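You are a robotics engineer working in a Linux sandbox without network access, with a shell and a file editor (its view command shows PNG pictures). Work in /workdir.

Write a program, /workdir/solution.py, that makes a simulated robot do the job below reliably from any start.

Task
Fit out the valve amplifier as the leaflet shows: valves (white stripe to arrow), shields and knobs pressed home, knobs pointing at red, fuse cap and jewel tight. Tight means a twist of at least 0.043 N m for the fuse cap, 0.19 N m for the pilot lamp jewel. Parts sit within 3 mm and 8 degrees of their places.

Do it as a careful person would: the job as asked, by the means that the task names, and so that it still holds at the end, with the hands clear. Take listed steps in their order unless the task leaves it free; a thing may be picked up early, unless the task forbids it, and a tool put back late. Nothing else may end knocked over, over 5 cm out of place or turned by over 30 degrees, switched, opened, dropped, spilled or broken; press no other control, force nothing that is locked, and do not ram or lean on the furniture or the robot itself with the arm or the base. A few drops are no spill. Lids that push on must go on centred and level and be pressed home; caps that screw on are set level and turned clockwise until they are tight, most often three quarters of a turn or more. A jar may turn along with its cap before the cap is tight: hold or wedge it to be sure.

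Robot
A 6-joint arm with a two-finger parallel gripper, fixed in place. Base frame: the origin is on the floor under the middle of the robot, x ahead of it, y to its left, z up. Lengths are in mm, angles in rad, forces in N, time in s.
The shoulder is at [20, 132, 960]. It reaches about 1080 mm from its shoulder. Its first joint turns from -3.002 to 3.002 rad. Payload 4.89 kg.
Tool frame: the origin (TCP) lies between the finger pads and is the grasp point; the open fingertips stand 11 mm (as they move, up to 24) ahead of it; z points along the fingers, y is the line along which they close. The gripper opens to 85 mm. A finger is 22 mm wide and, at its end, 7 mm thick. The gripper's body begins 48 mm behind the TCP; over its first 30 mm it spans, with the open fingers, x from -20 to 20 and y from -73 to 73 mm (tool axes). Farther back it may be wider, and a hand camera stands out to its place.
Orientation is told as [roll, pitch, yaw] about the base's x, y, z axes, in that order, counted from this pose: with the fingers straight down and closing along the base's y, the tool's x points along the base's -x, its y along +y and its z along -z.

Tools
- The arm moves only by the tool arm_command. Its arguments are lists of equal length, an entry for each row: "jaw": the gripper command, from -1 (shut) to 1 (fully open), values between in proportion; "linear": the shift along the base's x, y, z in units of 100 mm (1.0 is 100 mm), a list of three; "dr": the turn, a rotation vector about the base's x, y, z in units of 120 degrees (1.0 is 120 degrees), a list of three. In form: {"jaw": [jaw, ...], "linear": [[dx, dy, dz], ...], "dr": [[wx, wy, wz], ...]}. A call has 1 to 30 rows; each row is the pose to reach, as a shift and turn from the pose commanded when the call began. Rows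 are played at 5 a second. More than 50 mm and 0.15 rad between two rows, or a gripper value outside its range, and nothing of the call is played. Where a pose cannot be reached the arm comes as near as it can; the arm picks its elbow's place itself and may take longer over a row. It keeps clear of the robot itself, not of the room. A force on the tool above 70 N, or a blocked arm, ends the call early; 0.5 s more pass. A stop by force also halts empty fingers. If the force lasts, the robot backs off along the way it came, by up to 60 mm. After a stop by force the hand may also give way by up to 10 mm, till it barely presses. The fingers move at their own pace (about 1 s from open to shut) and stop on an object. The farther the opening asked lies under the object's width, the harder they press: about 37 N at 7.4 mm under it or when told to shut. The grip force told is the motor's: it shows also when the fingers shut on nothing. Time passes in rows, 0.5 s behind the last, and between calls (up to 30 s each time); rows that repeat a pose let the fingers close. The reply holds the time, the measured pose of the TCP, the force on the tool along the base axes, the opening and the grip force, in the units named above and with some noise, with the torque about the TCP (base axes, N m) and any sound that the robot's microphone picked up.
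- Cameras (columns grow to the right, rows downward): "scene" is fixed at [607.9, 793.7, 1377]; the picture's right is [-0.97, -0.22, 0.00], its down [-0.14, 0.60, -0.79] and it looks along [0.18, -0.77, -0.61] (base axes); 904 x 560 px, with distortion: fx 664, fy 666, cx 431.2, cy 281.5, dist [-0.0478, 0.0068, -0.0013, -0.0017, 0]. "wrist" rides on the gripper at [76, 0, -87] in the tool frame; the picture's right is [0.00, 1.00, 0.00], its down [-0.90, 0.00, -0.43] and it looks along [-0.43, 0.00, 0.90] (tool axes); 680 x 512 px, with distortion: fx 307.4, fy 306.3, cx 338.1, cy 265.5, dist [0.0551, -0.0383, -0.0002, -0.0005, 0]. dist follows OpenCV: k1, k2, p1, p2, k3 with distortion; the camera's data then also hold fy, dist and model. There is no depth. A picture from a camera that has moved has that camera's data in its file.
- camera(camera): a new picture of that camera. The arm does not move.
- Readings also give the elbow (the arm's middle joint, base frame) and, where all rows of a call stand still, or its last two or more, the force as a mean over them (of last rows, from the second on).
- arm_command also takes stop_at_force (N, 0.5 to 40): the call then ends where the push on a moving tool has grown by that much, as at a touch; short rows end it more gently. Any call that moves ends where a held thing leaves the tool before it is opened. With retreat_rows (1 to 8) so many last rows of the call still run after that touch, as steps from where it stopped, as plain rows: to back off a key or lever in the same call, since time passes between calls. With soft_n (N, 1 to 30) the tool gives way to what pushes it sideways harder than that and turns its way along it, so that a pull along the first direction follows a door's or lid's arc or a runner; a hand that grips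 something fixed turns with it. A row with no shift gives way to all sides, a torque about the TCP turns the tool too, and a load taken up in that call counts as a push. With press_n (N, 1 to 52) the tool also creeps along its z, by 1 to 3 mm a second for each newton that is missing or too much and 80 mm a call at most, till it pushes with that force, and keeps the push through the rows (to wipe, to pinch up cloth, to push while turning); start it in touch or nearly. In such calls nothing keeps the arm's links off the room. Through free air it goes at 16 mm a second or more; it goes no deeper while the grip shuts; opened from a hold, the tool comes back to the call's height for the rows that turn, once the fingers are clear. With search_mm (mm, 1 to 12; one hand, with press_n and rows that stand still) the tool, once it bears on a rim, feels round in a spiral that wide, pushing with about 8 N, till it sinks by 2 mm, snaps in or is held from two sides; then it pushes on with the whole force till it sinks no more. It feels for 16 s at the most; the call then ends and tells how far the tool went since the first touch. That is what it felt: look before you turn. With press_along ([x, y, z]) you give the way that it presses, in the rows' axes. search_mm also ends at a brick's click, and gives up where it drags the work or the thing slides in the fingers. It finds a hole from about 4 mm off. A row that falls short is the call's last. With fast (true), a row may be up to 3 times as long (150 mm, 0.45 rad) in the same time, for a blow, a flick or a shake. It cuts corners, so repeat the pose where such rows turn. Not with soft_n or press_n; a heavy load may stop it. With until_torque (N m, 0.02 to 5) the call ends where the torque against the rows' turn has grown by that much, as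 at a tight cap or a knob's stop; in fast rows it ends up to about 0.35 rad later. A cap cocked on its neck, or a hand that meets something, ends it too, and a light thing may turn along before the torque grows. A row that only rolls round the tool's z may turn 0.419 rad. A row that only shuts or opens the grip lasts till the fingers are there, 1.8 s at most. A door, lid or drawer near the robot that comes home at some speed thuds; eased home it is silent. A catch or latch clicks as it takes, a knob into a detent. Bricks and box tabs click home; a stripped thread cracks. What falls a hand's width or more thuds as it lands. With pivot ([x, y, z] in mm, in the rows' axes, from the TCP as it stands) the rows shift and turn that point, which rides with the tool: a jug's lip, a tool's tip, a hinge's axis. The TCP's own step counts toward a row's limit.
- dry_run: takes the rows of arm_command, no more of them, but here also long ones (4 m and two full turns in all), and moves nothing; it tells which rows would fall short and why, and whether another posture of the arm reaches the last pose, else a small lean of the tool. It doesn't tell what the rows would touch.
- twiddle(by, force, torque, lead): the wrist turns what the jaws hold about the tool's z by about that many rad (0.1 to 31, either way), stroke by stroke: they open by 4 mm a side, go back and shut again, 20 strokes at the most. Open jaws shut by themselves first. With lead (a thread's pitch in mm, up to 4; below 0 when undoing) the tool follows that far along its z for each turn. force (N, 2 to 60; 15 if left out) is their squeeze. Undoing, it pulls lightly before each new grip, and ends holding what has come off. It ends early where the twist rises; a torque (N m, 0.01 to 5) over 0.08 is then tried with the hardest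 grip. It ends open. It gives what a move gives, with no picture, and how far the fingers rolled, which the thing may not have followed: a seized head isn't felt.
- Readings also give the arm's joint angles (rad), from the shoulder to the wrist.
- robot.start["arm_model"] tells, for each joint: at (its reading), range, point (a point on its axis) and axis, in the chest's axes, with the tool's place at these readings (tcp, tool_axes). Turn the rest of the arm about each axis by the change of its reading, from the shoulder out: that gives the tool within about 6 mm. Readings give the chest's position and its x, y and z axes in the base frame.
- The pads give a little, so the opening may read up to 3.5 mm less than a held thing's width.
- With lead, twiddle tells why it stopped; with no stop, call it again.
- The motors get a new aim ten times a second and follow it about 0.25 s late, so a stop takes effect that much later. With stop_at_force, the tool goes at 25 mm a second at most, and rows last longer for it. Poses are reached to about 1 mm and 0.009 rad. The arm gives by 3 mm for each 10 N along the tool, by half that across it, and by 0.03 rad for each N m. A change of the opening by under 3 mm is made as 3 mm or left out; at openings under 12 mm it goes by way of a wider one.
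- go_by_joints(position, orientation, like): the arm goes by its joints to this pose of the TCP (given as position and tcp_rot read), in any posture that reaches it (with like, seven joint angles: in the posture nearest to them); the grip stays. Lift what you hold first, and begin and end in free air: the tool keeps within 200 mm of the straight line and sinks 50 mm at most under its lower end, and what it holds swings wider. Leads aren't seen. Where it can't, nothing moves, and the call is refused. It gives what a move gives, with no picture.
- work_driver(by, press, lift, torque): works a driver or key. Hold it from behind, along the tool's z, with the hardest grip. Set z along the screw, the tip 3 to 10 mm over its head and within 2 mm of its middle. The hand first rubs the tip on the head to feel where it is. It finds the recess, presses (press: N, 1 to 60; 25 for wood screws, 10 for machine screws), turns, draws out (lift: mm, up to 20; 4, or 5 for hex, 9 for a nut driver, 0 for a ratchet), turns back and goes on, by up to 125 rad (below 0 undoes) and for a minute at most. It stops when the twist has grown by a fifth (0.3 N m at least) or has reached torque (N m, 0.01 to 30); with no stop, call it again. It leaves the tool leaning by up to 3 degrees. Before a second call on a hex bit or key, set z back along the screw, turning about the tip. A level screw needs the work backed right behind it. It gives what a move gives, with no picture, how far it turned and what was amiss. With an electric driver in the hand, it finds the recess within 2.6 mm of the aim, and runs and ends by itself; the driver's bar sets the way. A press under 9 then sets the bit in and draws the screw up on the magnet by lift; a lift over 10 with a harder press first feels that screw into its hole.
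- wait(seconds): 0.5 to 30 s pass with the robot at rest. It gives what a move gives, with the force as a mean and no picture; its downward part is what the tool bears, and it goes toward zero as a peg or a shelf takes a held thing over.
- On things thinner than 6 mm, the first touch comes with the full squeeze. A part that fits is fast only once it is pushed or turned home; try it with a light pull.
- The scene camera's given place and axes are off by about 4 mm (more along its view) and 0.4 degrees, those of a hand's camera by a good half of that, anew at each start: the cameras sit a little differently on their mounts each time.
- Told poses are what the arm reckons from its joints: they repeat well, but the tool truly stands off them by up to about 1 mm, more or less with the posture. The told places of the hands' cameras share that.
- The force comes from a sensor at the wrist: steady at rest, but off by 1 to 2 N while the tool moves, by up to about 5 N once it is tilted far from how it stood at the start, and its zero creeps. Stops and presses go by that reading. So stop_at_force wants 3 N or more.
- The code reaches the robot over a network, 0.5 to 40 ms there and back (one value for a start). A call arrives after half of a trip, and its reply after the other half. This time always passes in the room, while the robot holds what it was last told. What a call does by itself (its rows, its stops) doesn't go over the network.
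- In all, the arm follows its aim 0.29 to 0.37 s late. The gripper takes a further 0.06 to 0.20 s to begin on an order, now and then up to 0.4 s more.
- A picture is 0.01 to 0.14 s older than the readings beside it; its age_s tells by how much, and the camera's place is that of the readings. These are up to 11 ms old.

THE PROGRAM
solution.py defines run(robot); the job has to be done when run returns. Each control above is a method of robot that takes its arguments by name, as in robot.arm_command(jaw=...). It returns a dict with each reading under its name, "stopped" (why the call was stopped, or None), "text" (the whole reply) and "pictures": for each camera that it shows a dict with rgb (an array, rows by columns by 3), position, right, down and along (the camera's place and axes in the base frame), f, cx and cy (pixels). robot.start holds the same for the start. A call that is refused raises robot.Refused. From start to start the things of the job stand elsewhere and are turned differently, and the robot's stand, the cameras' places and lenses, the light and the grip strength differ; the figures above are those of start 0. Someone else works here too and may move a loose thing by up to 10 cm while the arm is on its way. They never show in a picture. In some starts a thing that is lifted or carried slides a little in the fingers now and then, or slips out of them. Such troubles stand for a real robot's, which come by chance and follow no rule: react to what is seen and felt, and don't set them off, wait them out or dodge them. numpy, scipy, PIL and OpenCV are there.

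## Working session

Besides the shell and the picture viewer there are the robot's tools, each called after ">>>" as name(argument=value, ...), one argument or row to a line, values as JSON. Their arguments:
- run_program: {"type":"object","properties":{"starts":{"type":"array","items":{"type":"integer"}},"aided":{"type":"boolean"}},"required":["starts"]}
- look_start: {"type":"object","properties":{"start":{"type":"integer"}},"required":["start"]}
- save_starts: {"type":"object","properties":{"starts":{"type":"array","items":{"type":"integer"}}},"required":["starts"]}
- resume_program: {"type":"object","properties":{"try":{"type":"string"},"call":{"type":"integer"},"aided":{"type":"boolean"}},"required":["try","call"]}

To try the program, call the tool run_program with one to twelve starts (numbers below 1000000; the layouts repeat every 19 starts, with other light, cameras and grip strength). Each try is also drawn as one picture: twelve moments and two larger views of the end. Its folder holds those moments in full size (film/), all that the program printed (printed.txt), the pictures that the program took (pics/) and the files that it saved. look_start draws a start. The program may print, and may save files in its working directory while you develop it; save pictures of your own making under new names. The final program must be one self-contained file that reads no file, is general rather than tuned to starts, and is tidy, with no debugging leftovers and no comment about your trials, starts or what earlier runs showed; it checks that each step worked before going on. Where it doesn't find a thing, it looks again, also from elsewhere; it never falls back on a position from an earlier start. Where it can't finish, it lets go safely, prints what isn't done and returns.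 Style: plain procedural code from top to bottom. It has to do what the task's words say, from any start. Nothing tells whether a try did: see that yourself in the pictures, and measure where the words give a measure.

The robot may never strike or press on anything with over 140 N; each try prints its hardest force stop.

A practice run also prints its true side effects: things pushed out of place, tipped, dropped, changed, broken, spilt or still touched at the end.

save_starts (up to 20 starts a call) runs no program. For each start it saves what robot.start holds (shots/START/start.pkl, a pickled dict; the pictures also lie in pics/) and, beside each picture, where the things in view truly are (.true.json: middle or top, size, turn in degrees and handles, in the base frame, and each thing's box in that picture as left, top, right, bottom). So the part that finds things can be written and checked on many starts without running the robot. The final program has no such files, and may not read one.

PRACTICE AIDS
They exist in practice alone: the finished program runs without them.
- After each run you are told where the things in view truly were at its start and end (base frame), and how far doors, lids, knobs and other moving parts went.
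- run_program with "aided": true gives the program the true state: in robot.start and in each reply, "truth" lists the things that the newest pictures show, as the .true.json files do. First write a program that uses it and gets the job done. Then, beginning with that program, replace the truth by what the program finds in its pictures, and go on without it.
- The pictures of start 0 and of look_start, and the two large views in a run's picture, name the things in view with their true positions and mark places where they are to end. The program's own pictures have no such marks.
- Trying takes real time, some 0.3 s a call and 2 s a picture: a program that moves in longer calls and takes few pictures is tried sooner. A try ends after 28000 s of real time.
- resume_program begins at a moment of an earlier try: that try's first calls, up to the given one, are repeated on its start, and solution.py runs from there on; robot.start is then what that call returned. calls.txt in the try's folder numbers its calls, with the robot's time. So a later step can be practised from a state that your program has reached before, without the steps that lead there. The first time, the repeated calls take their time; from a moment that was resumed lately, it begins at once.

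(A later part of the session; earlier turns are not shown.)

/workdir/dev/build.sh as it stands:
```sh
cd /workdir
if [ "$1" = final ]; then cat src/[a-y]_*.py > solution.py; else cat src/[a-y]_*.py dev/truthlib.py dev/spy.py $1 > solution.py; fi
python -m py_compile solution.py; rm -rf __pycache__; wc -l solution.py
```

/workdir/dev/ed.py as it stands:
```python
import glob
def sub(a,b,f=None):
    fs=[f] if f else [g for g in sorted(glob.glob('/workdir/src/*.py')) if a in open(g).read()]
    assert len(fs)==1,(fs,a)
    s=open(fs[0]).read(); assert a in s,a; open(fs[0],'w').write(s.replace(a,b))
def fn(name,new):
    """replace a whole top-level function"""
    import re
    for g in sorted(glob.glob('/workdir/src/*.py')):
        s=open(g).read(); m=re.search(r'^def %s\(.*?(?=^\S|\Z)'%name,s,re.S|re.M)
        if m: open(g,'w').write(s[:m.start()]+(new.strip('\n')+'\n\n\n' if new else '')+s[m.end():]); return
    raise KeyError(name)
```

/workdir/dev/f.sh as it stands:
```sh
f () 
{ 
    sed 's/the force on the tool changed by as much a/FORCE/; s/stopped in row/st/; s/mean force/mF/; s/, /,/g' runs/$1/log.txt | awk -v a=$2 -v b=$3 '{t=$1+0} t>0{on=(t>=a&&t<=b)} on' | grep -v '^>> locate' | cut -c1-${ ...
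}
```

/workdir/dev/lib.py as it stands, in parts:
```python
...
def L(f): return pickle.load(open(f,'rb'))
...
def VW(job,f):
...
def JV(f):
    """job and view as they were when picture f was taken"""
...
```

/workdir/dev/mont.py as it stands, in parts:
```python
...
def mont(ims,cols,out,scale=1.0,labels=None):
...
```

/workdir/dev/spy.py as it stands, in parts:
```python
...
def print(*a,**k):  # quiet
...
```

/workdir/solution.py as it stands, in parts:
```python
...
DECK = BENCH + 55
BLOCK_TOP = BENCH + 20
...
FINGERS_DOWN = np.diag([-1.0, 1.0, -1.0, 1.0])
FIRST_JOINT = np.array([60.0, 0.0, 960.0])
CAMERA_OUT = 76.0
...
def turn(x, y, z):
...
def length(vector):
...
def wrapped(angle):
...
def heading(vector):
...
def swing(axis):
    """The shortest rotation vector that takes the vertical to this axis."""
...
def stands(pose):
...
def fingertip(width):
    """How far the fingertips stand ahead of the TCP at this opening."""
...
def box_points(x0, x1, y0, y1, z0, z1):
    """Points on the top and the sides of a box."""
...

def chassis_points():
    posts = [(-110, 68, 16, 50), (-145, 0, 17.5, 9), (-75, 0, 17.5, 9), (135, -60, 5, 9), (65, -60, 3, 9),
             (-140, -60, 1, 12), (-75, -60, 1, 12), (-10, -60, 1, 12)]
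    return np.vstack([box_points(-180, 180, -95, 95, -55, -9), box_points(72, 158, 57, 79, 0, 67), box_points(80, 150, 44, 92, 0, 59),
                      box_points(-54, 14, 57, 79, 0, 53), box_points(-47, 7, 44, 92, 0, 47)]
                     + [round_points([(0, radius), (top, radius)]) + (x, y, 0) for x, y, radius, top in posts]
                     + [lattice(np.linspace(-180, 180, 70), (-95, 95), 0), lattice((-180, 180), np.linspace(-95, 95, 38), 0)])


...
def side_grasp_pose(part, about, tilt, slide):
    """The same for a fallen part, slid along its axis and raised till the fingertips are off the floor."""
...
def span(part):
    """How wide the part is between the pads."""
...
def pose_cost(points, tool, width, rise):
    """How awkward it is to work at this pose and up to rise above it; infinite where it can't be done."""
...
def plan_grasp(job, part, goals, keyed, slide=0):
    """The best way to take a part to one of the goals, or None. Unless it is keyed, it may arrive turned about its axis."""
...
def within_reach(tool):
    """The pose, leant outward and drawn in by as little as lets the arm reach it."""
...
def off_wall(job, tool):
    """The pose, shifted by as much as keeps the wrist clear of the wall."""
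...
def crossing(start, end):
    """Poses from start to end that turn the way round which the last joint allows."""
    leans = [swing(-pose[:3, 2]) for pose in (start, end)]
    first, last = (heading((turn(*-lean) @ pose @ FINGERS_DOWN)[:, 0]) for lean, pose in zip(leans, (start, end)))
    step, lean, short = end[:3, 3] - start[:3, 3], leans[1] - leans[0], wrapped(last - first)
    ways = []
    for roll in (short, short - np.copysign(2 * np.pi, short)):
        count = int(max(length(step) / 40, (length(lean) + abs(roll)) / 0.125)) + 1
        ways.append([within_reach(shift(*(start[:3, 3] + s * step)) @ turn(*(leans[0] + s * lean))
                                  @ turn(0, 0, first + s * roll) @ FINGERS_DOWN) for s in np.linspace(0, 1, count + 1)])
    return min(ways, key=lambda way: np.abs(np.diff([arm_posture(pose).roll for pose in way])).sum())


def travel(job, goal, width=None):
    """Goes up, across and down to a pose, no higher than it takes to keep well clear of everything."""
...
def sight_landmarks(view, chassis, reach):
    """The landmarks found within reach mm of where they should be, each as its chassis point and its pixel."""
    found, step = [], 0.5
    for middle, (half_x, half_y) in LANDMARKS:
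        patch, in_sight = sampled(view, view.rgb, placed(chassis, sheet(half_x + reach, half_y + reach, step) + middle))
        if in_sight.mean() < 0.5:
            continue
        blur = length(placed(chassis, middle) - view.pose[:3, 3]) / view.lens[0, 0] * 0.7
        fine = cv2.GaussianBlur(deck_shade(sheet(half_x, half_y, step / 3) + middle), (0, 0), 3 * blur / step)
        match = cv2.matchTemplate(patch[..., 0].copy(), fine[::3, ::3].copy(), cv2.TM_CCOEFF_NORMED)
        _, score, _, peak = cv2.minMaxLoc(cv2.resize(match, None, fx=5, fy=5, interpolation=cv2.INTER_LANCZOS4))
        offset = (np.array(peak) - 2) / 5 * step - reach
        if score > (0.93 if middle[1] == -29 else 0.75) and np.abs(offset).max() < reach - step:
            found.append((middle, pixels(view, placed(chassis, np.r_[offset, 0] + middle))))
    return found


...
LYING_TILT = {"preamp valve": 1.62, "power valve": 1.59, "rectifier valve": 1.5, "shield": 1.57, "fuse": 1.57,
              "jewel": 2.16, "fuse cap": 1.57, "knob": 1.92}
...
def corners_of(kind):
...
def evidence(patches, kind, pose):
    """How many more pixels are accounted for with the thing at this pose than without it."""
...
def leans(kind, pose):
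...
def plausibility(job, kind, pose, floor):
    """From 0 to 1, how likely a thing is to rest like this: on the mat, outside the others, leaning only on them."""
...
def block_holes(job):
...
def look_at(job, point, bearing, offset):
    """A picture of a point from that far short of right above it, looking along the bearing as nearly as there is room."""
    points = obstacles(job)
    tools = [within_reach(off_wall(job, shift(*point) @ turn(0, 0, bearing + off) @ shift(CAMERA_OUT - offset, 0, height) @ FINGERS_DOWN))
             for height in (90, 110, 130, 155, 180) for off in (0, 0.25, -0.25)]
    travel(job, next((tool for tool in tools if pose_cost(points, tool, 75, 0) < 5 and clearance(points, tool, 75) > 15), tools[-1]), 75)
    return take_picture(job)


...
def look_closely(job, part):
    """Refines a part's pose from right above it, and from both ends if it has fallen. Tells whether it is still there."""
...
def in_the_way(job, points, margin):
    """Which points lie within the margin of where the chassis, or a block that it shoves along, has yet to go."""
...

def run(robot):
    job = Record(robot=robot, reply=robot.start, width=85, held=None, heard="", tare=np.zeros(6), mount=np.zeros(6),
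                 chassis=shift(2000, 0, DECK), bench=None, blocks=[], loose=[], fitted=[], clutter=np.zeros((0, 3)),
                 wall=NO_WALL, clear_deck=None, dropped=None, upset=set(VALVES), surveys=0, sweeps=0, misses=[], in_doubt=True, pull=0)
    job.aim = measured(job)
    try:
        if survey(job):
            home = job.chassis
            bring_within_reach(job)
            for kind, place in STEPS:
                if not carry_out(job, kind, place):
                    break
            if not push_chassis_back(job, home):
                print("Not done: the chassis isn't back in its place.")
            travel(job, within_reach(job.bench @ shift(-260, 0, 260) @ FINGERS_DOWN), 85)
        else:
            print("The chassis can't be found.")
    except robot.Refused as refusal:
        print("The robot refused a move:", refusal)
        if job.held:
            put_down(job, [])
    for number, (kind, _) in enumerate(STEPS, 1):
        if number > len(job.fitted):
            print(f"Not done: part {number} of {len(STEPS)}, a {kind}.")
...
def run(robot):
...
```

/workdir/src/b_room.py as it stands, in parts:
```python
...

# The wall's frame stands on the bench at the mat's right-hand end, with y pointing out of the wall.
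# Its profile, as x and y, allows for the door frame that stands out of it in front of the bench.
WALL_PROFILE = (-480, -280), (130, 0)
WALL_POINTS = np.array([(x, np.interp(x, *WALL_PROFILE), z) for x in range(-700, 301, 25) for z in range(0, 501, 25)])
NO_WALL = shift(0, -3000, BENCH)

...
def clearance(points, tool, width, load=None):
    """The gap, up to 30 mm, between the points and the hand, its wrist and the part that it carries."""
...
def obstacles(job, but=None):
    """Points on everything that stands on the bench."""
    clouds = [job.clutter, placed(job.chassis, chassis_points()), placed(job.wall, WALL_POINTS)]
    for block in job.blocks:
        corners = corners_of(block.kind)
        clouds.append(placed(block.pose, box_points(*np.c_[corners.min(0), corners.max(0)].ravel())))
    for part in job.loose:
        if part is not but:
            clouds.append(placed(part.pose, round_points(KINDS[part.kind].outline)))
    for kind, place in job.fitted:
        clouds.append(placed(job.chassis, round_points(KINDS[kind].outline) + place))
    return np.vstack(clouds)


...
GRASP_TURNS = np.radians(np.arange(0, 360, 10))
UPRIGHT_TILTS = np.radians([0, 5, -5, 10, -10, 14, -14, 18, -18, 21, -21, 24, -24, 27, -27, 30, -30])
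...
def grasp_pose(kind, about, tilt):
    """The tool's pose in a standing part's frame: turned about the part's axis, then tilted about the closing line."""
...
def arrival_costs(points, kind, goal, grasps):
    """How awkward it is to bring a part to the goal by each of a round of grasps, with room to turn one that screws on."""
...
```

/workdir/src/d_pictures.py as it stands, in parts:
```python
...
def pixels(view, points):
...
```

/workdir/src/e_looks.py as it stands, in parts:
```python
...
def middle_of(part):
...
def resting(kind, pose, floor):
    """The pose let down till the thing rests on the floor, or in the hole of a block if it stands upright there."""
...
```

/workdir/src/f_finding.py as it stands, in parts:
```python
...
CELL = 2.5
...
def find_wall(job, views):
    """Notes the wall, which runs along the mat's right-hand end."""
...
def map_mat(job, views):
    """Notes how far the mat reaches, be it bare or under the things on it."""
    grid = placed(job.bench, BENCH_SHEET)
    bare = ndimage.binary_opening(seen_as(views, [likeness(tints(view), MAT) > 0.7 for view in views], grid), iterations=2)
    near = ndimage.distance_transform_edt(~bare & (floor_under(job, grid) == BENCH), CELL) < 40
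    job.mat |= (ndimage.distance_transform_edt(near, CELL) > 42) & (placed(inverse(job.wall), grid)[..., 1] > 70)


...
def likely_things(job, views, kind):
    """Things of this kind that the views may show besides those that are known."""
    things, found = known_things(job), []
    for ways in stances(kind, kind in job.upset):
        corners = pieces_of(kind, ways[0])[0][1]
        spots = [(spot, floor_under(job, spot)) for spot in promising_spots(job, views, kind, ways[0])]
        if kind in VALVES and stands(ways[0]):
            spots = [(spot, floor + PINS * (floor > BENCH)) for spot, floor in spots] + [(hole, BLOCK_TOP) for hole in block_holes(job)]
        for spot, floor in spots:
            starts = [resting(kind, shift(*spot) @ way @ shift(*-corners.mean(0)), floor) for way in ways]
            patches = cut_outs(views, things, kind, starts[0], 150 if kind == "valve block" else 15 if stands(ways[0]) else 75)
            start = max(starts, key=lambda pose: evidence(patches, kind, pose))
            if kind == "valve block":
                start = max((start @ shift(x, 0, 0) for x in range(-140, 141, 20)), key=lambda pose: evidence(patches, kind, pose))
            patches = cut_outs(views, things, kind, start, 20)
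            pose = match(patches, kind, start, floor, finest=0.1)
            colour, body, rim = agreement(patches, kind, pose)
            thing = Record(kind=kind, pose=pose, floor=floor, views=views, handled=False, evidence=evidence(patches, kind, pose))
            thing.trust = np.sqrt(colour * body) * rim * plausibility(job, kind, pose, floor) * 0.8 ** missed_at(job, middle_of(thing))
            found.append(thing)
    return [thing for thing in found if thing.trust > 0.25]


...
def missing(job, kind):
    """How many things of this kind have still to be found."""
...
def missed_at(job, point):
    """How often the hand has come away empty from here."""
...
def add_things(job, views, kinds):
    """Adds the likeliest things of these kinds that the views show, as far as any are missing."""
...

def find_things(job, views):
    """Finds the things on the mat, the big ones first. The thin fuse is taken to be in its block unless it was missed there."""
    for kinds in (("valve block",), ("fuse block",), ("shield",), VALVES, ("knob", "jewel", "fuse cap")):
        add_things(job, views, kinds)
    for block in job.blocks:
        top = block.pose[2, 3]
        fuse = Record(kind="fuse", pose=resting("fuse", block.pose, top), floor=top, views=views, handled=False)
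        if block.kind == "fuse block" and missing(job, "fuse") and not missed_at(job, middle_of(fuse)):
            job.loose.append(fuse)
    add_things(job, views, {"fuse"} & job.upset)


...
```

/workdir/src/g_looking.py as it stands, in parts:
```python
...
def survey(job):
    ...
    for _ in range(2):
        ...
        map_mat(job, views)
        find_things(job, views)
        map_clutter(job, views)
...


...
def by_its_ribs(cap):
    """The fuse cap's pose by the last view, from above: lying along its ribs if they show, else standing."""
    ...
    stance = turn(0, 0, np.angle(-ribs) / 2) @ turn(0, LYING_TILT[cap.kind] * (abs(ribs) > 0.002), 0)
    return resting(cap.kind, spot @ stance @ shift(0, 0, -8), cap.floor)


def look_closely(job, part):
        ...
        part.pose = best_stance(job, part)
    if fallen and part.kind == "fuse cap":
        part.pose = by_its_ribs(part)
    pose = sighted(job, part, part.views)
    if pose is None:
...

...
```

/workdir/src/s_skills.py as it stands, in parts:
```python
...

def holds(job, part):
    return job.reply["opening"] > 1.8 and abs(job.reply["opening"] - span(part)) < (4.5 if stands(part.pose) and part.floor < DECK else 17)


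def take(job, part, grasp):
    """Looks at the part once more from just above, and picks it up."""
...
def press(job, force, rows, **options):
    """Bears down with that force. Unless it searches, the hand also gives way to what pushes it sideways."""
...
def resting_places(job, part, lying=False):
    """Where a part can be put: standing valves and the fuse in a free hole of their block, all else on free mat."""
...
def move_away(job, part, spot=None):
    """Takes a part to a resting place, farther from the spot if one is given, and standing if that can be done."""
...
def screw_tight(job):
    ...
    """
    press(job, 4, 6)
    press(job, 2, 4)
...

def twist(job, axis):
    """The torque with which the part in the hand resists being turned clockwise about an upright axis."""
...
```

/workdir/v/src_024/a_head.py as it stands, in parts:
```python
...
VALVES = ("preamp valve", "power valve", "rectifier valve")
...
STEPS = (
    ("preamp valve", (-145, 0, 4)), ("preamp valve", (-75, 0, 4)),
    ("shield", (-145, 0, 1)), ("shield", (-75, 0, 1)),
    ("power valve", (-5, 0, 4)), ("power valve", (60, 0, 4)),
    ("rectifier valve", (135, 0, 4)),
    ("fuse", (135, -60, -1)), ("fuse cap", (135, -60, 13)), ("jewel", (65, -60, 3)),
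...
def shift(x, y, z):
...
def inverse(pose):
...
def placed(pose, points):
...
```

View /workdir/v/a.png

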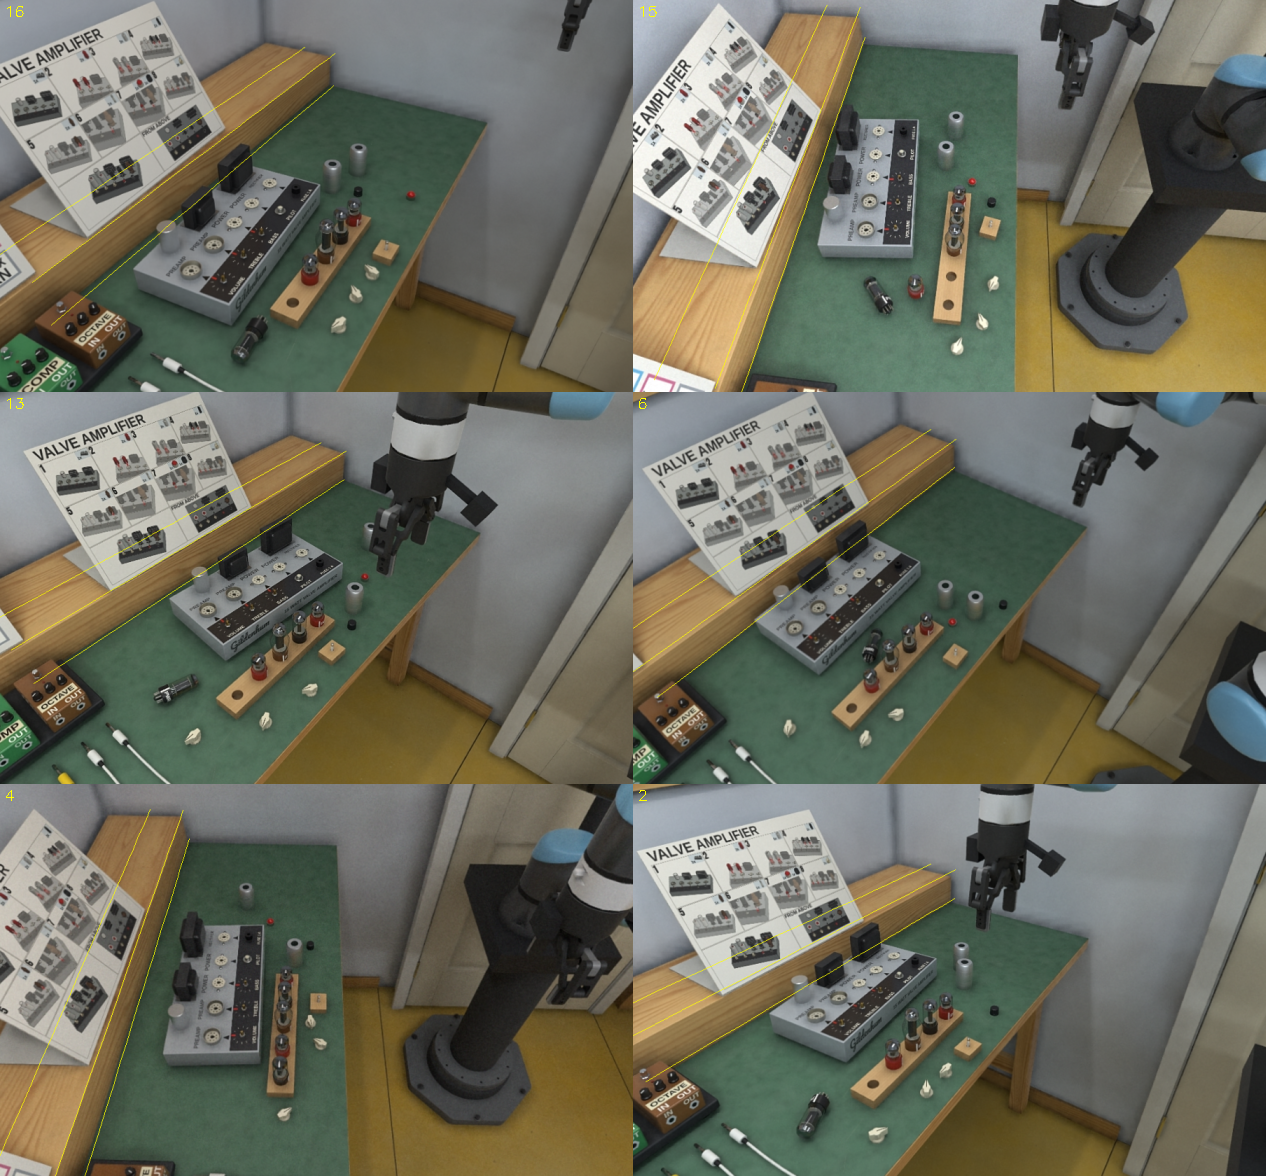

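```bash
cd /workdir; . dev/f.sh; grep -h "^    fuse \[.*t90" runs/027_start{82,91,89,92}/log.txt | cut -c1-100; f 027_start91 775 828 170; grep -n NOTE runs/027_start91/log.txt | sed -n '10,40p' | cut -c1-130; echo; grep -n NOTE runs/027_start89/log.txt | tail -8 | cut -c1-130; echo; grep -n "NOTE\|look_closely" runs/027_start92/log.txt | tail -32 | head -20 | cut -c1-130
```

```text
    fuse [803.4 128.2 743.1] t90 err [-1.6  1.7 -0.2 -0.   0. ] 0.74
    fuse [638.8 151.9 743.1] t90 err [ 0.2 -1.3 -0.2 -0.   0. ] 0.79
    fuse [571.8 214.  743.1] t90 err [-1.1 -2.4 -0.2  0.   0. ] 0.80
    fuse [582.3 244.5 743.1] t90 err [-1.5 -2.6 -0.2 -0.   0. ] 0.80
    fuse [582.1 244.2 743.1] t90 err [-1.5 -2.1 -0.2 -0.   0. ] 0.80
    fuse [571.8 213.6 743.1] t90 err [-1.1 -2.1 -0.2  0.   0. ] 0.79
    fuse [582.8 244.5 743.1] t90 err [-1.6 -2.7 -0.2 -0.   0. ] 0.81
    fuse [582.6 243.7 743.1] t90 err [-1.4 -1.9 -0.2 -0.   0. ] 0.79
    fuse [581.8 243.8 743.1] t90 err [-1.1 -1.8 -0.2 -0.   0. ] 0.81
    fuse [ 713.6 -138.2  743.1] t90 err [-0.9 -0.5 -0.2  0.   0. ] 0.76
775.1 move<take 4  [647.9,143.6,787.2] e [0.3,-0.1,-0.0] 0.004 F [0.0,0.8,0.0] Tz -0.02 op 6.5 
778.3 travel<carry 12  [670.9,-120.3,802.4] e [-0.3,0.3,0.2] 0.005 F [0.3,1.1,0.4] Tz -0.02 op 6.5 
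779.4 move<feel_into 2  [670.8,-120.3,800.3] e [-0.4,0.3,0.1] 0.006 F [0.5,1.3,0.4] Tz -0.01 op 6.5 
782.4 feel_into<put_down 11 {'stop_at_force': 5} [671.4,-120.4,765.2] e [0.2,0.2,1.0] 0.006 F [0.3,0.6,2.3] Tz -0.02 op 6.5 
783.5 set_fingers<let_go 1  [671.3,-120.3,764.2] e [-0.1,0.1,-1.0] 0.0 F [0.0,0.7,0.6] Tz -0.01 op 16.0 
784.5 let_go<put_down 2  [671.0,-120.2,783.3] e [-0.3,0.0,0.1] 0.0 F [0.3,0.7,0.3] Tz -0.01 op 16.0 
>> relocate 0.4s (True,3,True)
NOTE aside
>> set_aside 1.4s None
787.9 travel<look_at 9  [749.1,-134.8,833.1] e [-0.6,-0.0,-0.1] 0.006 F [0.1,0.7,0.6] Tz -0.01 op 74.9 
PIC 107 at
>> look_closely 0.1s (True,'fuse [ 691.8 -119.1  743.1] t90 err [-1.1 -0.5 -0.2  0.   0. ]')
798.1 travel<take 36  [654.8,-123.5,809.8] e [0.2,-0.5,0.3] 0.005 F [0.6,3.3,-0.7] Tz -0.39 op 20.1 
PIC 108 close
>> still_there 0.1s (True,)
799.3 move<take 2  [654.7,-123.5,804.6] e [0.1,-0.5,0.1] 0.003 F [0.4,3.4,-0.7] Tz -0.41 op 20.1 
801.8 take<relocate 6 {'stop_at_force': 8} [654.8,-123.6,765.1] e [0.2,-0.6,0.6] 0.003 F [0.0,3.3,-0.4] Tz -0.42 op 20.1 
803.3 set_fingers<take 1  [654.8,-123.6,765.1] e [0.2,-0.6,0.6] 0.003 F [0.1,3.4,-0.6] Tz -0.43 op 6.5 
804.8 move<take 4  [654.7,-123.7,786.6] e [0.1,-0.7,0.1] 0.003 F [0.5,3.2,-1.4] Tz -0.42 op 6.5 
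812.7 travel<carry 32  [519.7,253.2,822.7] e [0.4,-0.4,0.2] 0.006 F [0.6,1.7,-0.9] Tz -0.21 op 6.1 
813.8 move<feel_into 2  [519.8,253.4,820.6] e [0.5,-0.2,0.1] 0.006 F [0.8,2.1,-0.9] Tz -0.25 op 6.1 
816.3 feel_into<put_down 11 {'stop_at_force': 5} [519.8,253.7,792.7] e [0.5,0.1,8.2] 0.003 F [0.2,2.3,0.8] Tz -0.22 op 6.1 st 10: FORCEs was asked; the commanded pose now
818.6 press<feel_into 8 {'press_n': 7} [519.5,253.7,792.3] e [-0.2,-0.1,-0.4] 0.009 F [0.5,2.2,6.7] Tz -0.27 op 6.1 
820.3 press<feel_into 5 {'press_n': 7} [519.6,253.8,792.2] e [0.1,0.0,-0.1] 0.001 F [0.2,2.0,8.8] Tz -0.29 op 6.1 
824.3 press<feel_into 6 {'press_n': 10,'search_mm': 6} [521.3,255.6,787.6] e [1.7,1.8,-4.6] 0.01 F [1.0,2.3,-0.4] Tz -0.26 op 0.0 the tool went since the first touch: [1.
NOTE 824.3 press<feel_into the tool went since the first touch: [1.7,1.9,-4.5] | st 6: the held thing left the tool; the commanded po
825.8 press<feel_into 4 {'press_n': 1} [521.4,255.6,785.8] e [0.0,-0.1,-1.8] 0.0 F [0.7,2.3,-0.7] Tz -0.26 op 0.0 
827.1 set_fingers<let_go 1  [521.4,255.6,785.8] e [0.0,0.0,0.0] 0.0 F [0.9,2.2,-0.5] Tz -0.26 op 14.8 
468:NOTE 824.3 press<feel_into the tool went since the first touch: [1.7, 1.9, -4.5] | stopped in row 6: the held thing left the t
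473:NOTE aside?
504:NOTE survey
539:NOTE aside
566:NOTE aside
577:NOTE aside?
598:NOTE survey
599:NOTE misplaced fuse [540.9 248.5 744. ] t0 err [ 34.8 -21.8 -17.    0.   90. ]
611:NOTE gone fuse [ 34.8 -21.8 -17.    0.   90. ] 1037.8
632:NOTE survey
651:NOTE aside?
672:NOTE survey
673:NOTE misplaced fuse [541.4 248.4 744. ] t0 err [ 34.3 -21.6 -17.    0.   90. ]
685:NOTE gone fuse [ 34.3 -21.6 -17.    0.   90. ] 1141.1
706:NOTE survey
725:NOTE aside?
746:NOTE survey
747:NOTE misplaced fuse [540.3 248.3 744. ] t0 err [ 35.4 -21.4 -17.    0.   90. ]
759:NOTE gone fuse [ 35.4 -21.4 -17.    0.   90. ] 1242.9
780:NOTE survey
799:NOTE aside?
820:NOTE survey
821:NOTE misplaced fuse [541.1 248.7 744. ] t0 err [ 34.6 -21.9 -17.    0.   90. ]
833:NOTE gone fuse [ 34.6 -21.9 -17.    0.   90. ] 1343.8
854:NOTE survey
873:NOTE aside?
894:NOTE survey
895:NOTE misplaced fuse [541. 248. 744.] t0 err [ 34.8 -21.3 -17.    0.   90. ]
907:NOTE gone fuse [ 34.8 -21.3 -17.    0.   90. ] 1447.0
928:NOTE survey
947:NOTE aside?

720:NOTE coax True [12.8 -7.8]
722:NOTE aside?
733:NOTE deck [-5.2  1.9 -1.  -0.   0.2] 0.68
735:NOTE NOGRASP
742:NOTE coax True [-13.5 -22.2]
744:NOTE aside?
755:NOTE deck [-1.1 -0.5  0.5 -0.  -1.3] 0.73
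769:NOTE aside?

1010:NOTE aside?
1031:NOTE survey
1032:NOTE misplaced fuse cap [691.   72.8 740. ] t0 err [ -0.5  -0.6   0.    0.  180. ]
1047:>> look_closely 0.4s (True, 'fuse cap [691.5  80.8 749.5] t90 err [-0.8 -0.6 -1.5  0.  90. ]')
1061:NOTE aside
1065:>> look_closely 0.1s (True, 'fuse cap [776.5  42.  740. ] t0 err [-0.  -0.8  1.   0.  90. ]')
1076:NOTE inhand fuse cap [ 0.3  0.2  2.4  0.  89.8] 1844.4
1090:NOTE FAIL fuse c 1880
1094:>> look_closely 0.1s (True, 'fuse cap [777.2  42.8 740. ] t0 err [ 0.2 -0.6  1.  -0.  88. ]')
1105:NOTE inhand fuse cap [ 0.5  0.5  0.8 -0.  87.7] 1897.1
1119:NOTE FAIL fuse c 1933
1123:>> look_closely 0.1s (True, 'fuse cap [777.8  41.7 740. ] t0 err [ 0.6 -0.4  1.  -0.  88. ]')
1134:NOTE inhand fuse cap [ 1.4  0.6  1.  -0.  87.9] 1949.0
1148:NOTE FAIL fuse c 1985
1152:>> look_closely 0.1s (True, 'fuse cap [777.8  41.7 740. ] t0 err [ 0.6 -1.4  1.  -0.  88. ]')
1163:NOTE inhand fuse cap [ 0.4 -0.3  0.9 -0.  87.8] 2001.4
1177:NOTE FAIL fuse c 2037
1181:>> look_closely 0.1s (True, 'fuse cap [777.2  42.2 740. ] t0 err [ 0.2 -1.   1.   0.  88. ]')
1192:NOTE inhand fuse cap [ 0.7  0.7  0.5 -0.  87.9] 2053.2
1206:NOTE FAIL fuse c 2089
```

```bash
cd /workdir/dev; export OMP_NUM_THREADS=1; cat > e16.py <<'E'
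from ed import *
sub('''# The wall's frame stands on the bench at the mat's right-hand end, with y pointing out of the wall.
# Its profile, as x and y, allows for the door frame that stands out of it in front of the bench.
WALL_PROFILE = (-480, -280), (130, 0)
WALL_POINTS = np.array([(x, np.interp(x, *WALL_PROFILE), z) for x in range(-700, 301, 25) for z in range(0, 501, 25)])
''','''# The wall's frame stands on the bench in the middle of the mat's right-hand end, with y pointing out of the wall.
# Its profile, as x and y, allows for the door frame that stands out of it in front of the bench.
WALL_PROFILE = (-480, -280), (130, 0)
WALL_POINTS = [(x, np.interp(x, *WALL_PROFILE), z) for x in range(-700, 301, 25) for z in range(0, 501, 25)]
# Behind the mat runs a shelf on which the leaflet leans back; its profile is given as x and z.
SHELF_FRONT = 237
SHELF_PROFILE = [(SHELF_FRONT, z) for z in range(0, 91, 15)] + [(x, max(90, x - 175)) for x in range(255, 440, 20)]
ROOM_POINTS = np.array(WALL_POINTS + [(x, y, z) for x, z in SHELF_PROFILE for y in range(0, 1301, 13)])
''')
sub('placed(job.wall, WALL_POINTS)','placed(job.wall, ROOM_POINTS)')
sub('''    job.mat |= (ndimage.distance_transform_edt(near, CELL) > 42) & (placed(inverse(job.wall), grid)[..., 1] > 70)
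''','''    x, y, _ = np.moveaxis(placed(inverse(job.wall), grid), -1, 0)
    job.mat |= (ndimage.distance_transform_edt(near, CELL) > 42) & (x < SHELF_FRONT - 7) & (y > 70)
''')
sub('return [thing for thing in found if thing.trust > 0.25]','return [thing for thing in found if thing.trust > (0.45 if kind == "fuse" else 0.25)]')
fn('find_things','''def find_things(job, views):
    """Finds the things on the mat, the big ones first. The thin fuse is sought in its block unless it has been upset."""
    for kinds in (("valve block",), ("fuse block",), ("shield",), VALVES, ("knob", "jewel", "fuse cap"), {"fuse"} & job.upset):
        add_things(job, views, kinds)
    for block in job.blocks:
        top = block.pose[2, 3]
        fuse = Record(kind="fuse", pose=resting("fuse", block.pose, top), floor=top, views=views, handled=False)
        if block.kind == "fuse block" and missing(job, "fuse") and not missed_at(job, middle_of(fuse)):
            job.loose.append(fuse)
''')
sub('''    if fallen and part.kind == "fuse cap":
        part.pose = by_its_ribs(part)
''','''    if part.kind in job.upset & {"fuse cap"}:
        part.pose = by_its_ribs(part)
''')
sub('''    return resting(cap.kind, spot @ stance @ shift(0, 0, -8), cap.floor)
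''','''    as_thought = abs(stance[:3, 2] @ cap.pose[:3, 2]) > 0.99
    return cap.pose if as_thought else resting(cap.kind, spot @ stance @ shift(0, 0, -8), cap.floor)
''')
E
python3 e16.py; cat > t58.py <<'E'
from lib import *
ims=[]
for d in ('027_start91','027_start80','027_start82','027_start78'):
    d='../runs/'+d; job,_=JV(sorted(glob.glob(d+'/s012*.pkl'))[0])
    v=VW(job,d+'/s000scene.pkl'); im=np.uint8(v.rgb[...,::-1]).copy(); yc=placed(inverse(job.wall),job.chassis[:3,3])[1]
    for y in (0,yc-210,yc+210): cv2.polylines(im,[np.int32(pixels(v,placed(job.wall,[(x,y,z) for x,z in SHELF_PROFILE])))],False,(0,0,255),1)
    ims.append(im[:480,:600].copy())
mont(ims,2,'../v/a.png',.9)
E
python3 t58.py
```

```text
(no output)
```

View /workdir/v/a.png

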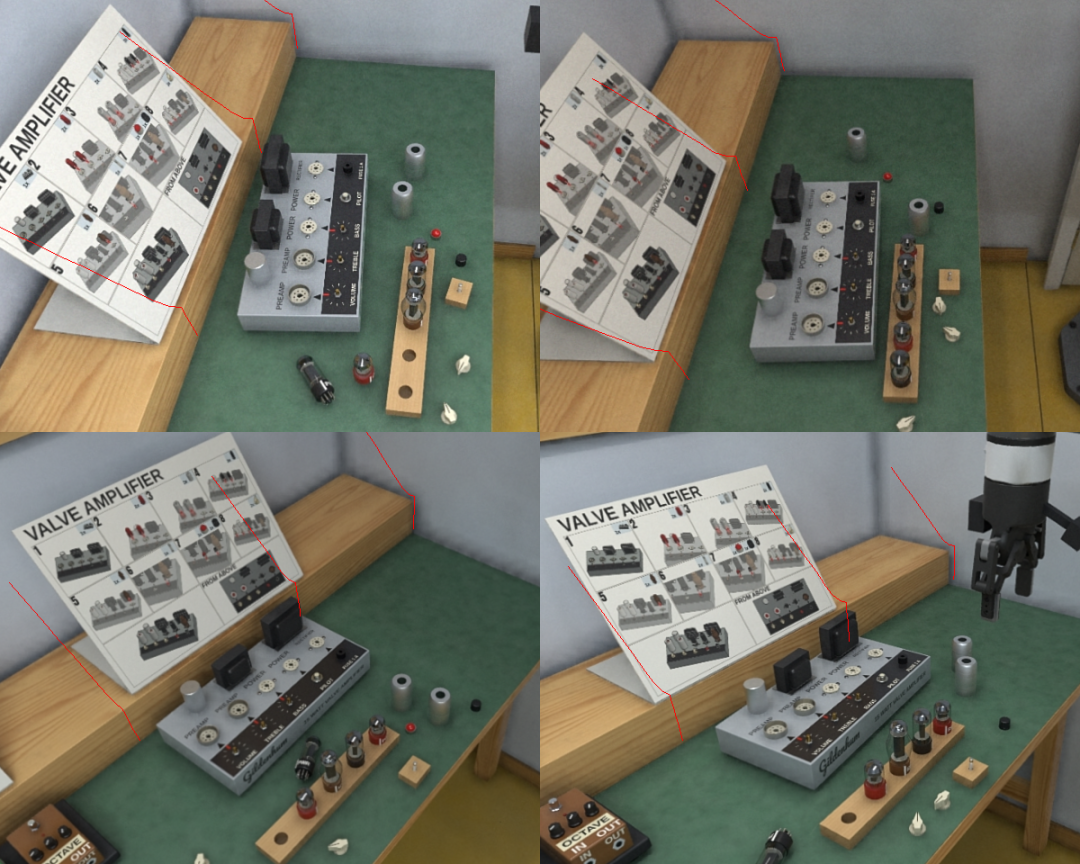

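```bash
cd /workdir/dev; export OMP_NUM_THREADS=1; cat > t59.py <<'E'
from lib import *
for d,o,pairs in (('027_start78',(540,432),[((655,701),(546,513)),((834,613),(766,465))]),('027_start82',(0,432),[((131,693),(12,529))]),('027_start91',(0,0),[((242,142),(111,5))]),('027_start80',(540,0),[((727,160),(584,33))])):
    d='../runs/'+d; job,_=JV(sorted(glob.glob(d+'/s012*.pkl'))[0]); v=VW(job,d+'/s000scene.pkl'); P=inverse(job.wall)@v.pose
    for a,b in pairs:
        ra,rb=[P[:3,:3]@inverse(v.lens)@np.r_[(np.array(p)-o)/.9,1] for p in (a,b)]; e=P[:3,3]
        A=e+ra*(92-e[2])/ra[2]; B=e+rb*(A[1]-e[1])/rb[1]; print(A,B,np.degrees(np.arctan2(*(B-A)[[2,0]])))
E
python3 t59.py
```

```text
[238.57 866.74  92.  ] [386.35 866.74 358.41] 60.98245276782933
[222.58 474.98  92.  ] [362.3  474.98 358.2 ] 62.30571793605119
[252.32 813.88  92.  ] [383.35 813.88 362.8 ] 64.1804946550359
[239.46 423.08  92.  ] [385.76 423.08 352.51] 60.68175083682459
[250.09 428.93  92.  ] [402.7  428.93 350.62] 59.45471526363075
```

```bash
cd /workdir/dev; export OMP_NUM_THREADS=1; cat > e17.py <<'E'
from ed import *
sub('''SHELF_PROFILE = [(SHELF_FRONT, z) for z in range(0, 91, 15)] + [(x, max(90, x - 175)) for x in range(255, 440, 20)]
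''','''SHELF_PROFILE = [(SHELF_FRONT + 0.58 * max(z - 90, 0), z) for z in range(0, 361, 18)]
''')
sub('for y in range(0, 1301, 13)])','for y in range(0, 1301, 15)])')
E
python3 e17.py; cat > t60.py <<'E'
from lib import *
seen=set(); SH=ROOM_POINTS[len(WALL_POINTS):]
for d in sorted(glob.glob('../runs/0[12][0-9]_*'))[::-1]:
    s=int(d.split('start')[1])%19
    fs=sorted(glob.glob(d+'/s[0-9]*.pkl'))
    if s in seen or len(fs)<40 or 'known' not in L(fs[0]): continue
    seen.add(s)
    job,_=JV(fs[12]); job.mount=np.zeros(6); find_wall(job,[VW(job,f) for f in fs[1:7]]); wall=job.wall
    job,_=JV(fs[-1]); pts=placed(wall,SH); g={}
    for f in fs[1:]:
        p=L(f); t=f.split('/')[-1][4:-4]; g[t]=min(g.get(t,99),round(clearance(pts,p['tool'],p['opening'])))
    out=[]
    if job.chassis[:3,1]@wall[:3,0]<0 or s==8:
      for number,(kind,place) in enumerate(STEPS):
        c=[]
        for w in (NO_WALL,wall):
            points = obstacles(Record(chassis=job.chassis, blocks=[], loose=[], fitted=STEPS[:number], clutter=np.zeros((0, 3)), wall=w))
            rounds = ([grasp_pose(kind, about, tilt) for about in GRASP_TURNS] for tilt in UPRIGHT_TILTS[:11])
            c.append(min(arrival_costs(points, kind, job.chassis @ shift(*place), grasps[9::18] if kind == "knob" else grasps).min() for grasps in rounds))
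        if c[1]>c[0]+.1: out.append('%d:%.1f>%.1f'%(number,*c))
    print(s,d[8:],{k:v for k,v in g.items() if v<30},out,flush=True)
E
python3 t60.py
```

```text
16 027_start92 {} []
15 027_start91 {} []
13 027_start89 {} []
6 027_start82 {} []
4 027_start80 {'watch': 4, 'at': 0} []
2 027_start78 {} []
0 027_start76 {} []
1 026_start77 {} []
5 026_start62 {} []
11 023_start68 {} []
7 023_start64 {} []
18 020_start56 {} []
17 020_start55 {'at': 19} []
14 020_start52 {} []
12 020_start50 {} []
10 020_start48 {} []
3 020_start41 {} []
9 014_start47 {} []
8 014_start27 {} []
```

```bash
cd /workdir; sh dev/build.sh final; cat > dev/lint.py <<'E'
import ast,re,builtins,collections
s=open('/workdir/solution.py').read(); t=ast.parse(s)
loads=collections.Counter(n.id for n in ast.walk(t) if isinstance(n,ast.Name) and isinstance(n.ctx,ast.Load))
top=set()
for n in t.body:
    if isinstance(n,ast.FunctionDef): top.add(n.name)
    elif isinstance(n,(ast.Import,ast.ImportFrom)): top|={(a.asname or a.name) for a in n.names}
    elif isinstance(n,ast.Assign): top|={m.id for k in n.targets for m in ast.walk(k) if isinstance(m,ast.Name)}
print('unused',[n for n in top if not loads[n]])
for f in t.body:
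    if isinstance(f,ast.FunctionDef):
        st={n.id for n in ast.walk(f) if isinstance(n,ast.Name) and isinstance(n.ctx,ast.Store)}|{a.arg for a in ast.walk(f) if isinstance(a,ast.arg)}|{g.name for g in ast.walk(f) if isinstance(g,ast.FunctionDef) and g is not f}
        ld={n.id for n in ast.walk(f) if isinstance(n,ast.Name) and isinstance(n.ctx,ast.Load)}
        u=st-ld-{'_'}; m=ld-st-top-set(dir(builtins)); sh=st&top
        if u or m or sh: print(f.name,'unused',u,'undefined',m,'shadows',sh)
print('long',[(i+1,len(l)) for i,l in enumerate(s.split('\n')) if len(l)>135])
print('nodoc',[f.name for f in t.body if isinstance(f,ast.FunctionDef) and not ast.get_docstring(f) and len(f.body)>2])
E
python3 dev/lint.py
```

```text
1719 solution.py
unused ['run']
crossing unused set() undefined set() shadows {'leans'}
sight_landmarks unused set() undefined set() shadows {'match'}
screw_tight unused set() undefined set() shadows {'turned'}
run unused set() undefined {'refusal'} shadows set()
long [(322, 136), (930, 136), (969, 144), (1164, 138), (1166, 137), (1273, 139), (1410, 151), (1456, 141)]
nodoc ['shift', 'turn', 'measured', 'look_from', 'run']
```

```bash
cd /workdir; awk 'length>130{print NR": "$0}' solution.py
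```

```text
230:     return np.vstack([box_points(-180, 180, -95, 95, -55, -9), box_points(72, 158, 57, 79, 0, 67), box_points(80, 150, 44, 92, 0, 59),
322:         grasps = [grasp_pose(part.kind, about, tilt) if upright else side_grasp_pose(part, about, tilt, slide) for about in GRASP_TURNS]
764:         near, far = (cv2.dilate(image, np.ones((size, size), np.uint8)) > least for size, least in ((5, 0), (11, not stands(pose))))
930:             spots = [(spot, floor + PINS * (floor > BENCH)) for spot, floor in spots] + [(hole, BLOCK_TOP) for hole in block_holes(job)]
936:                 start = max((start @ shift(x, 0, 0) for x in range(-140, 141, 20)), key=lambda pose: evidence(patches, kind, pose))
941:             thing.trust = np.sqrt(colour * body) * rim * plausibility(job, kind, pose, floor) * 0.8 ** missed_at(job, middle_of(thing))
969:     return max(poses + [part.pose], key=lambda pose: evidence(patches, part.kind, pose) * plausibility(job, part.kind, pose, part.floor) ** 0.5)
1164:     tools = [within_reach(off_wall(job, shift(*point) @ turn(0, 0, bearing + off) @ shift(CAMERA_OUT - offset, 0, height) @ FINGERS_DOWN))
1166:     travel(job, next((tool for tool in tools if pose_cost(points, tool, 75, 0) < 5 and clearance(points, tool, 75) > 15), tools[-1]), 75)
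1273:     return job.reply["opening"] > 1.8 and abs(job.reply["opening"] - span(part)) < (4.5 if stands(part.pose) and part.floor < DECK else 17)
1352:         awkward = np.abs(length((grid - FIRST_JOINT)[:, :2]) - 650) + length(grid - job.chassis[:3, 3]) / 2 - 4 * np.minimum(room, 80)
1355:         stance = turn(0, 0, heading(job.bench[:, 0])) @ turn(0, -LYING_TILT[part.kind], 0) @ shift(*-corners_of(part.kind).mean(0))
1373:                 job.loose.append(Record(kind=part.kind, pose=resting(part.kind, goal, floor), floor=floor, views=[], handled=True))
1410:         tools = [tip @ shift(-3 * abs(np.cos(roll)), -18 * lean, 0) @ turn(lean, nod, 0) @ turn(0, 0, roll) @ FINGERS_DOWN @ shift(0, 0, -fingertip(0))
1420:             costs = np.maximum(costs, [cost < np.inf and pose_cost(points, sweep @ tool, 0, 40) for cost, tool in zip(costs, tools)])
1456:             if other is not part and length(middle_of(other) - spot) < 130 and (not look_closely(job, other) or move_away(job, other, spot)):
1608:         points = obstacles(Record(chassis=chassis, blocks=[], loose=[], fitted=STEPS[:number], clutter=np.zeros((0, 3)), wall=NO_WALL))
1643:     return in_the_way(job, corners, 15).any() or not plan_grasp(after, part, resting_places(job, part, not stands(part.pose)), False)
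1699:                  wall=NO_WALL, clear_deck=None, dropped=None, upset=set(VALVES), surveys=0, sweeps=0, misses=[], in_doubt=True, pull=0)
```

```bash
cd /workdir/dev; cat > e18.py <<'E'
from ed import *
sub('''    return np.vstack([box_points(-180, 180, -95, 95, -55, -9), box_points(72, 158, 57, 79, 0, 67), box_points(80, 150, 44, 92, 0, 59),
                      box_points(-54, 14, 57, 79, 0, 53), box_points(-47, 7, 44, 92, 0, 47)]
''','''    boxes = [(-180, 180, -95, 95, -55, -9), (72, 158, 57, 79, 0, 67), (80, 150, 44, 92, 0, 59),
             (-54, 14, 57, 79, 0, 53), (-47, 7, 44, 92, 0, 47)]
    return np.vstack([box_points(*box) for box in boxes]
''')
sub('''def chassis_points():
''','''def chassis_points():
    """Points on the bare chassis: its case and transformers, all that stands up from the deck, and the deck's edge."""
''')
sub('''side_grasp_pose(part, about, tilt, slide) for about in GRASP_TURNS]''','''side_grasp_pose(part, about, tilt, slide)
                  for about in GRASP_TURNS]''')
sub('''        near, far = (cv2.dilate(image, np.ones((size, size), np.uint8)) > least for size, least in ((5, 0), (11, not stands(pose))))
''','''        near = cv2.dilate(image, np.ones((5, 5), np.uint8)) > 0
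        far = cv2.dilate(image, np.ones((11, 11), np.uint8)) > (0 if stands(pose) else 1)
''')
sub('''for spot, floor in spots] + [(hole, BLOCK_TOP) for hole in block_holes(job)]''','''for spot, floor in spots]
            spots += [(hole, BLOCK_TOP) for hole in block_holes(job)]''')
sub('''                start = max((start @ shift(x, 0, 0) for x in range(-140, 141, 20)), key=lambda pose: evidence(patches, kind, pose))
''','''                starts = [start @ shift(x, 0, 0) for x in range(-140, 141, 20)]
                start = max(starts, key=lambda pose: evidence(patches, kind, pose))
''')
sub('''            thing.trust = np.sqrt(colour * body) * rim * plausibility(job, kind, pose, floor) * 0.8 ** missed_at(job, middle_of(thing))
''','''            thing.trust = np.sqrt(colour * body) * rim * plausibility(job, kind, pose, floor)
            thing.trust *= 0.8 ** missed_at(job, middle_of(thing))
''')
sub('''    return max(poses + [part.pose], key=lambda pose: evidence(''','''    return max(poses + [part.pose],
               key=lambda pose: evidence(''')
sub('''    points = obstacles(job)
    tools = [within_reach(off_wall(job, shift(*point) @ turn(0, 0, bearing + off) @ shift(CAMERA_OUT - offset, 0, height) @ FINGERS_DOWN))
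             for height in (90, 110, 130, 155, 180) for off in (0, 0.25, -0.25)]
    travel(job, next((tool for tool in tools if pose_cost(points, tool, 75, 0) < 5 and clearance(points, tool, 75) > 15), tools[-1]), 75)
''','''    points, sight = obstacles(job), shift(*point) @ turn(0, 0, bearing)
    tools = [within_reach(off_wall(job, sight @ turn(0, 0, off) @ shift(CAMERA_OUT - offset, 0, height) @ FINGERS_DOWN))
             for height in (90, 110, 130, 155, 180) for off in (0, 0.25, -0.25) + (0.9, -0.9, 1.6, -1.6) * (height > 130)]
    roomiest = max(tools, key=lambda tool: clearance(points, tool, 75))
    handy = (tool for tool in tools if pose_cost(points, tool, 75, 0) < 5 and clearance(points, tool, 75) > 15)
    travel(job, next(handy, roomiest), 75)
''')
fn('holds','''def holds(job, part):
    """Whether the fingers have stopped at the part's width."""
    leeway = 4.5 if stands(part.pose) and part.floor < DECK else 17
    return job.reply["opening"] > 1.8 and abs(job.reply["opening"] - span(part)) < leeway
''')
sub('''        awkward = np.abs(length((grid - FIRST_JOINT)[:, :2]) - 650) + length(grid - job.chassis[:3, 3]) / 2 - 4 * np.minimum(room, 80)
''','''        stretch = np.abs(length((grid - FIRST_JOINT)[:, :2]) - 650)
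        awkward = stretch + length(grid - job.chassis[:3, 3]) / 2 - 4 * np.minimum(room, 80)
''')
sub('''        stance = turn(0, 0, heading(job.bench[:, 0])) @ turn(0, -LYING_TILT[part.kind], 0) @ shift(*-corners_of(part.kind).mean(0))
''','''        middle = corners_of(part.kind).mean(0)
        stance = turn(0, 0, heading(job.bench[:, 0])) @ turn(0, -LYING_TILT[part.kind], 0) @ shift(*-middle)
''')
sub('''                job.loose.append(Record(kind=part.kind, pose=resting(part.kind, goal, floor), floor=floor, views=[], handled=True))
''','''                pose = resting(part.kind, goal, floor)
                job.loose.append(Record(kind=part.kind, pose=pose, floor=floor, views=[], handled=True))
''')
sub(''' @ turn(0, 0, roll) @ FINGERS_DOWN @ shift(0, 0, -fingertip(0))
''',''' @ turn(0, 0, roll)
                 @ FINGERS_DOWN @ shift(0, 0, -fingertip(0))
''')
sub('''pose_cost(points, sweep @ tool, 0, 40) for cost, tool in zip(costs, tools)])''','''pose_cost(points, sweep @ tool, 0, 40)
                                       for cost, tool in zip(costs, tools)])''')
sub('''            if other is not part and length(middle_of(other) - spot) < 130 and (not look_closely(job, other) or move_away(job, other, spot)):
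''','''            beside = other is not part and length(middle_of(other) - spot) < 130
            if beside and (not look_closely(job, other) or move_away(job, other, spot)):
''')
sub('''        points = obstacles(Record(chassis=chassis, blocks=[], loose=[], fitted=STEPS[:number], clutter=np.zeros((0, 3)), wall=NO_WALL))
''','''        stage = Record(chassis=chassis, blocks=[], loose=[], fitted=STEPS[:number], clutter=np.zeros((0, 3)), wall=NO_WALL)
        points = obstacles(stage)
''')
sub('''    return in_the_way(job, corners, 15).any() or not plan_grasp(after, part, resting_places(job, part, not stands(part.pose)), False)
''','''    places = resting_places(job, part, not stands(part.pose))
    return in_the_way(job, corners, 15).any() or not plan_grasp(after, part, places, False)
''')
sub('''wall=NO_WALL, clear_deck=None, dropped=None, upset=set(VALVES), surveys=0, sweeps=0, misses=[], in_doubt=True, pull=0)''','''wall=NO_WALL, clear_deck=None, dropped=None, upset=set(VALVES), surveys=0, sweeps=0, misses=[],
                 in_doubt=True, pull=0)''')
sub('''def run(robot):
''','''def run(robot):
    """Finds everything, fits the parts one by one, and ends with the hand clear. All that is known is kept in job."""
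''')
sub('''    leans = [swing(-pose[:3, 2]) for pose in (start, end)]
    first, last = (heading((turn(*-lean) @ pose @ FINGERS_DOWN)[:, 0]) for lean, pose in zip(leans, (start, end)))
    step, lean, short = end[:3, 3] - start[:3, 3], leans[1] - leans[0], wrapped(last - first)''','''    tilts = [swing(-pose[:3, 2]) for pose in (start, end)]
    first, last = (heading((turn(*-tilt) @ pose @ FINGERS_DOWN)[:, 0]) for tilt, pose in zip(tilts, (start, end)))
    step, lean, short = end[:3, 3] - start[:3, 3], tilts[1] - tilts[0], wrapped(last - first)''')
sub('turn(*(leans[0] + s * lean))','turn(*(tilts[0] + s * lean))')
sub('        match = cv2.matchTemplate','        scores = cv2.matchTemplate'); sub('cv2.resize(match, None','cv2.resize(scores, None')
import re
g='/workdir/src/s_skills.py'; s=open(g).read(); a=s.index('    press(job, 4, 6)'); b=s.index('def twist')
s=s[:a]+re.sub(r'\bturned\b','wound',s[a:b])+s[b:]; open(g,'w').write(s)
E
python3 e18.py; cd ..; sh dev/build.sh final; python3 dev/lint.py; awk 'length>130{print NR": "$0}' solution.py; rm -rf v/src_028; cp -r src v/src_028; cp solution.py v/solution_028.py
```

```text
1741 solution.py
unused ['run']
run unused set() undefined {'refusal'} shadows set()
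long []
nodoc ['shift', 'turn', 'measured', 'look_from']
```

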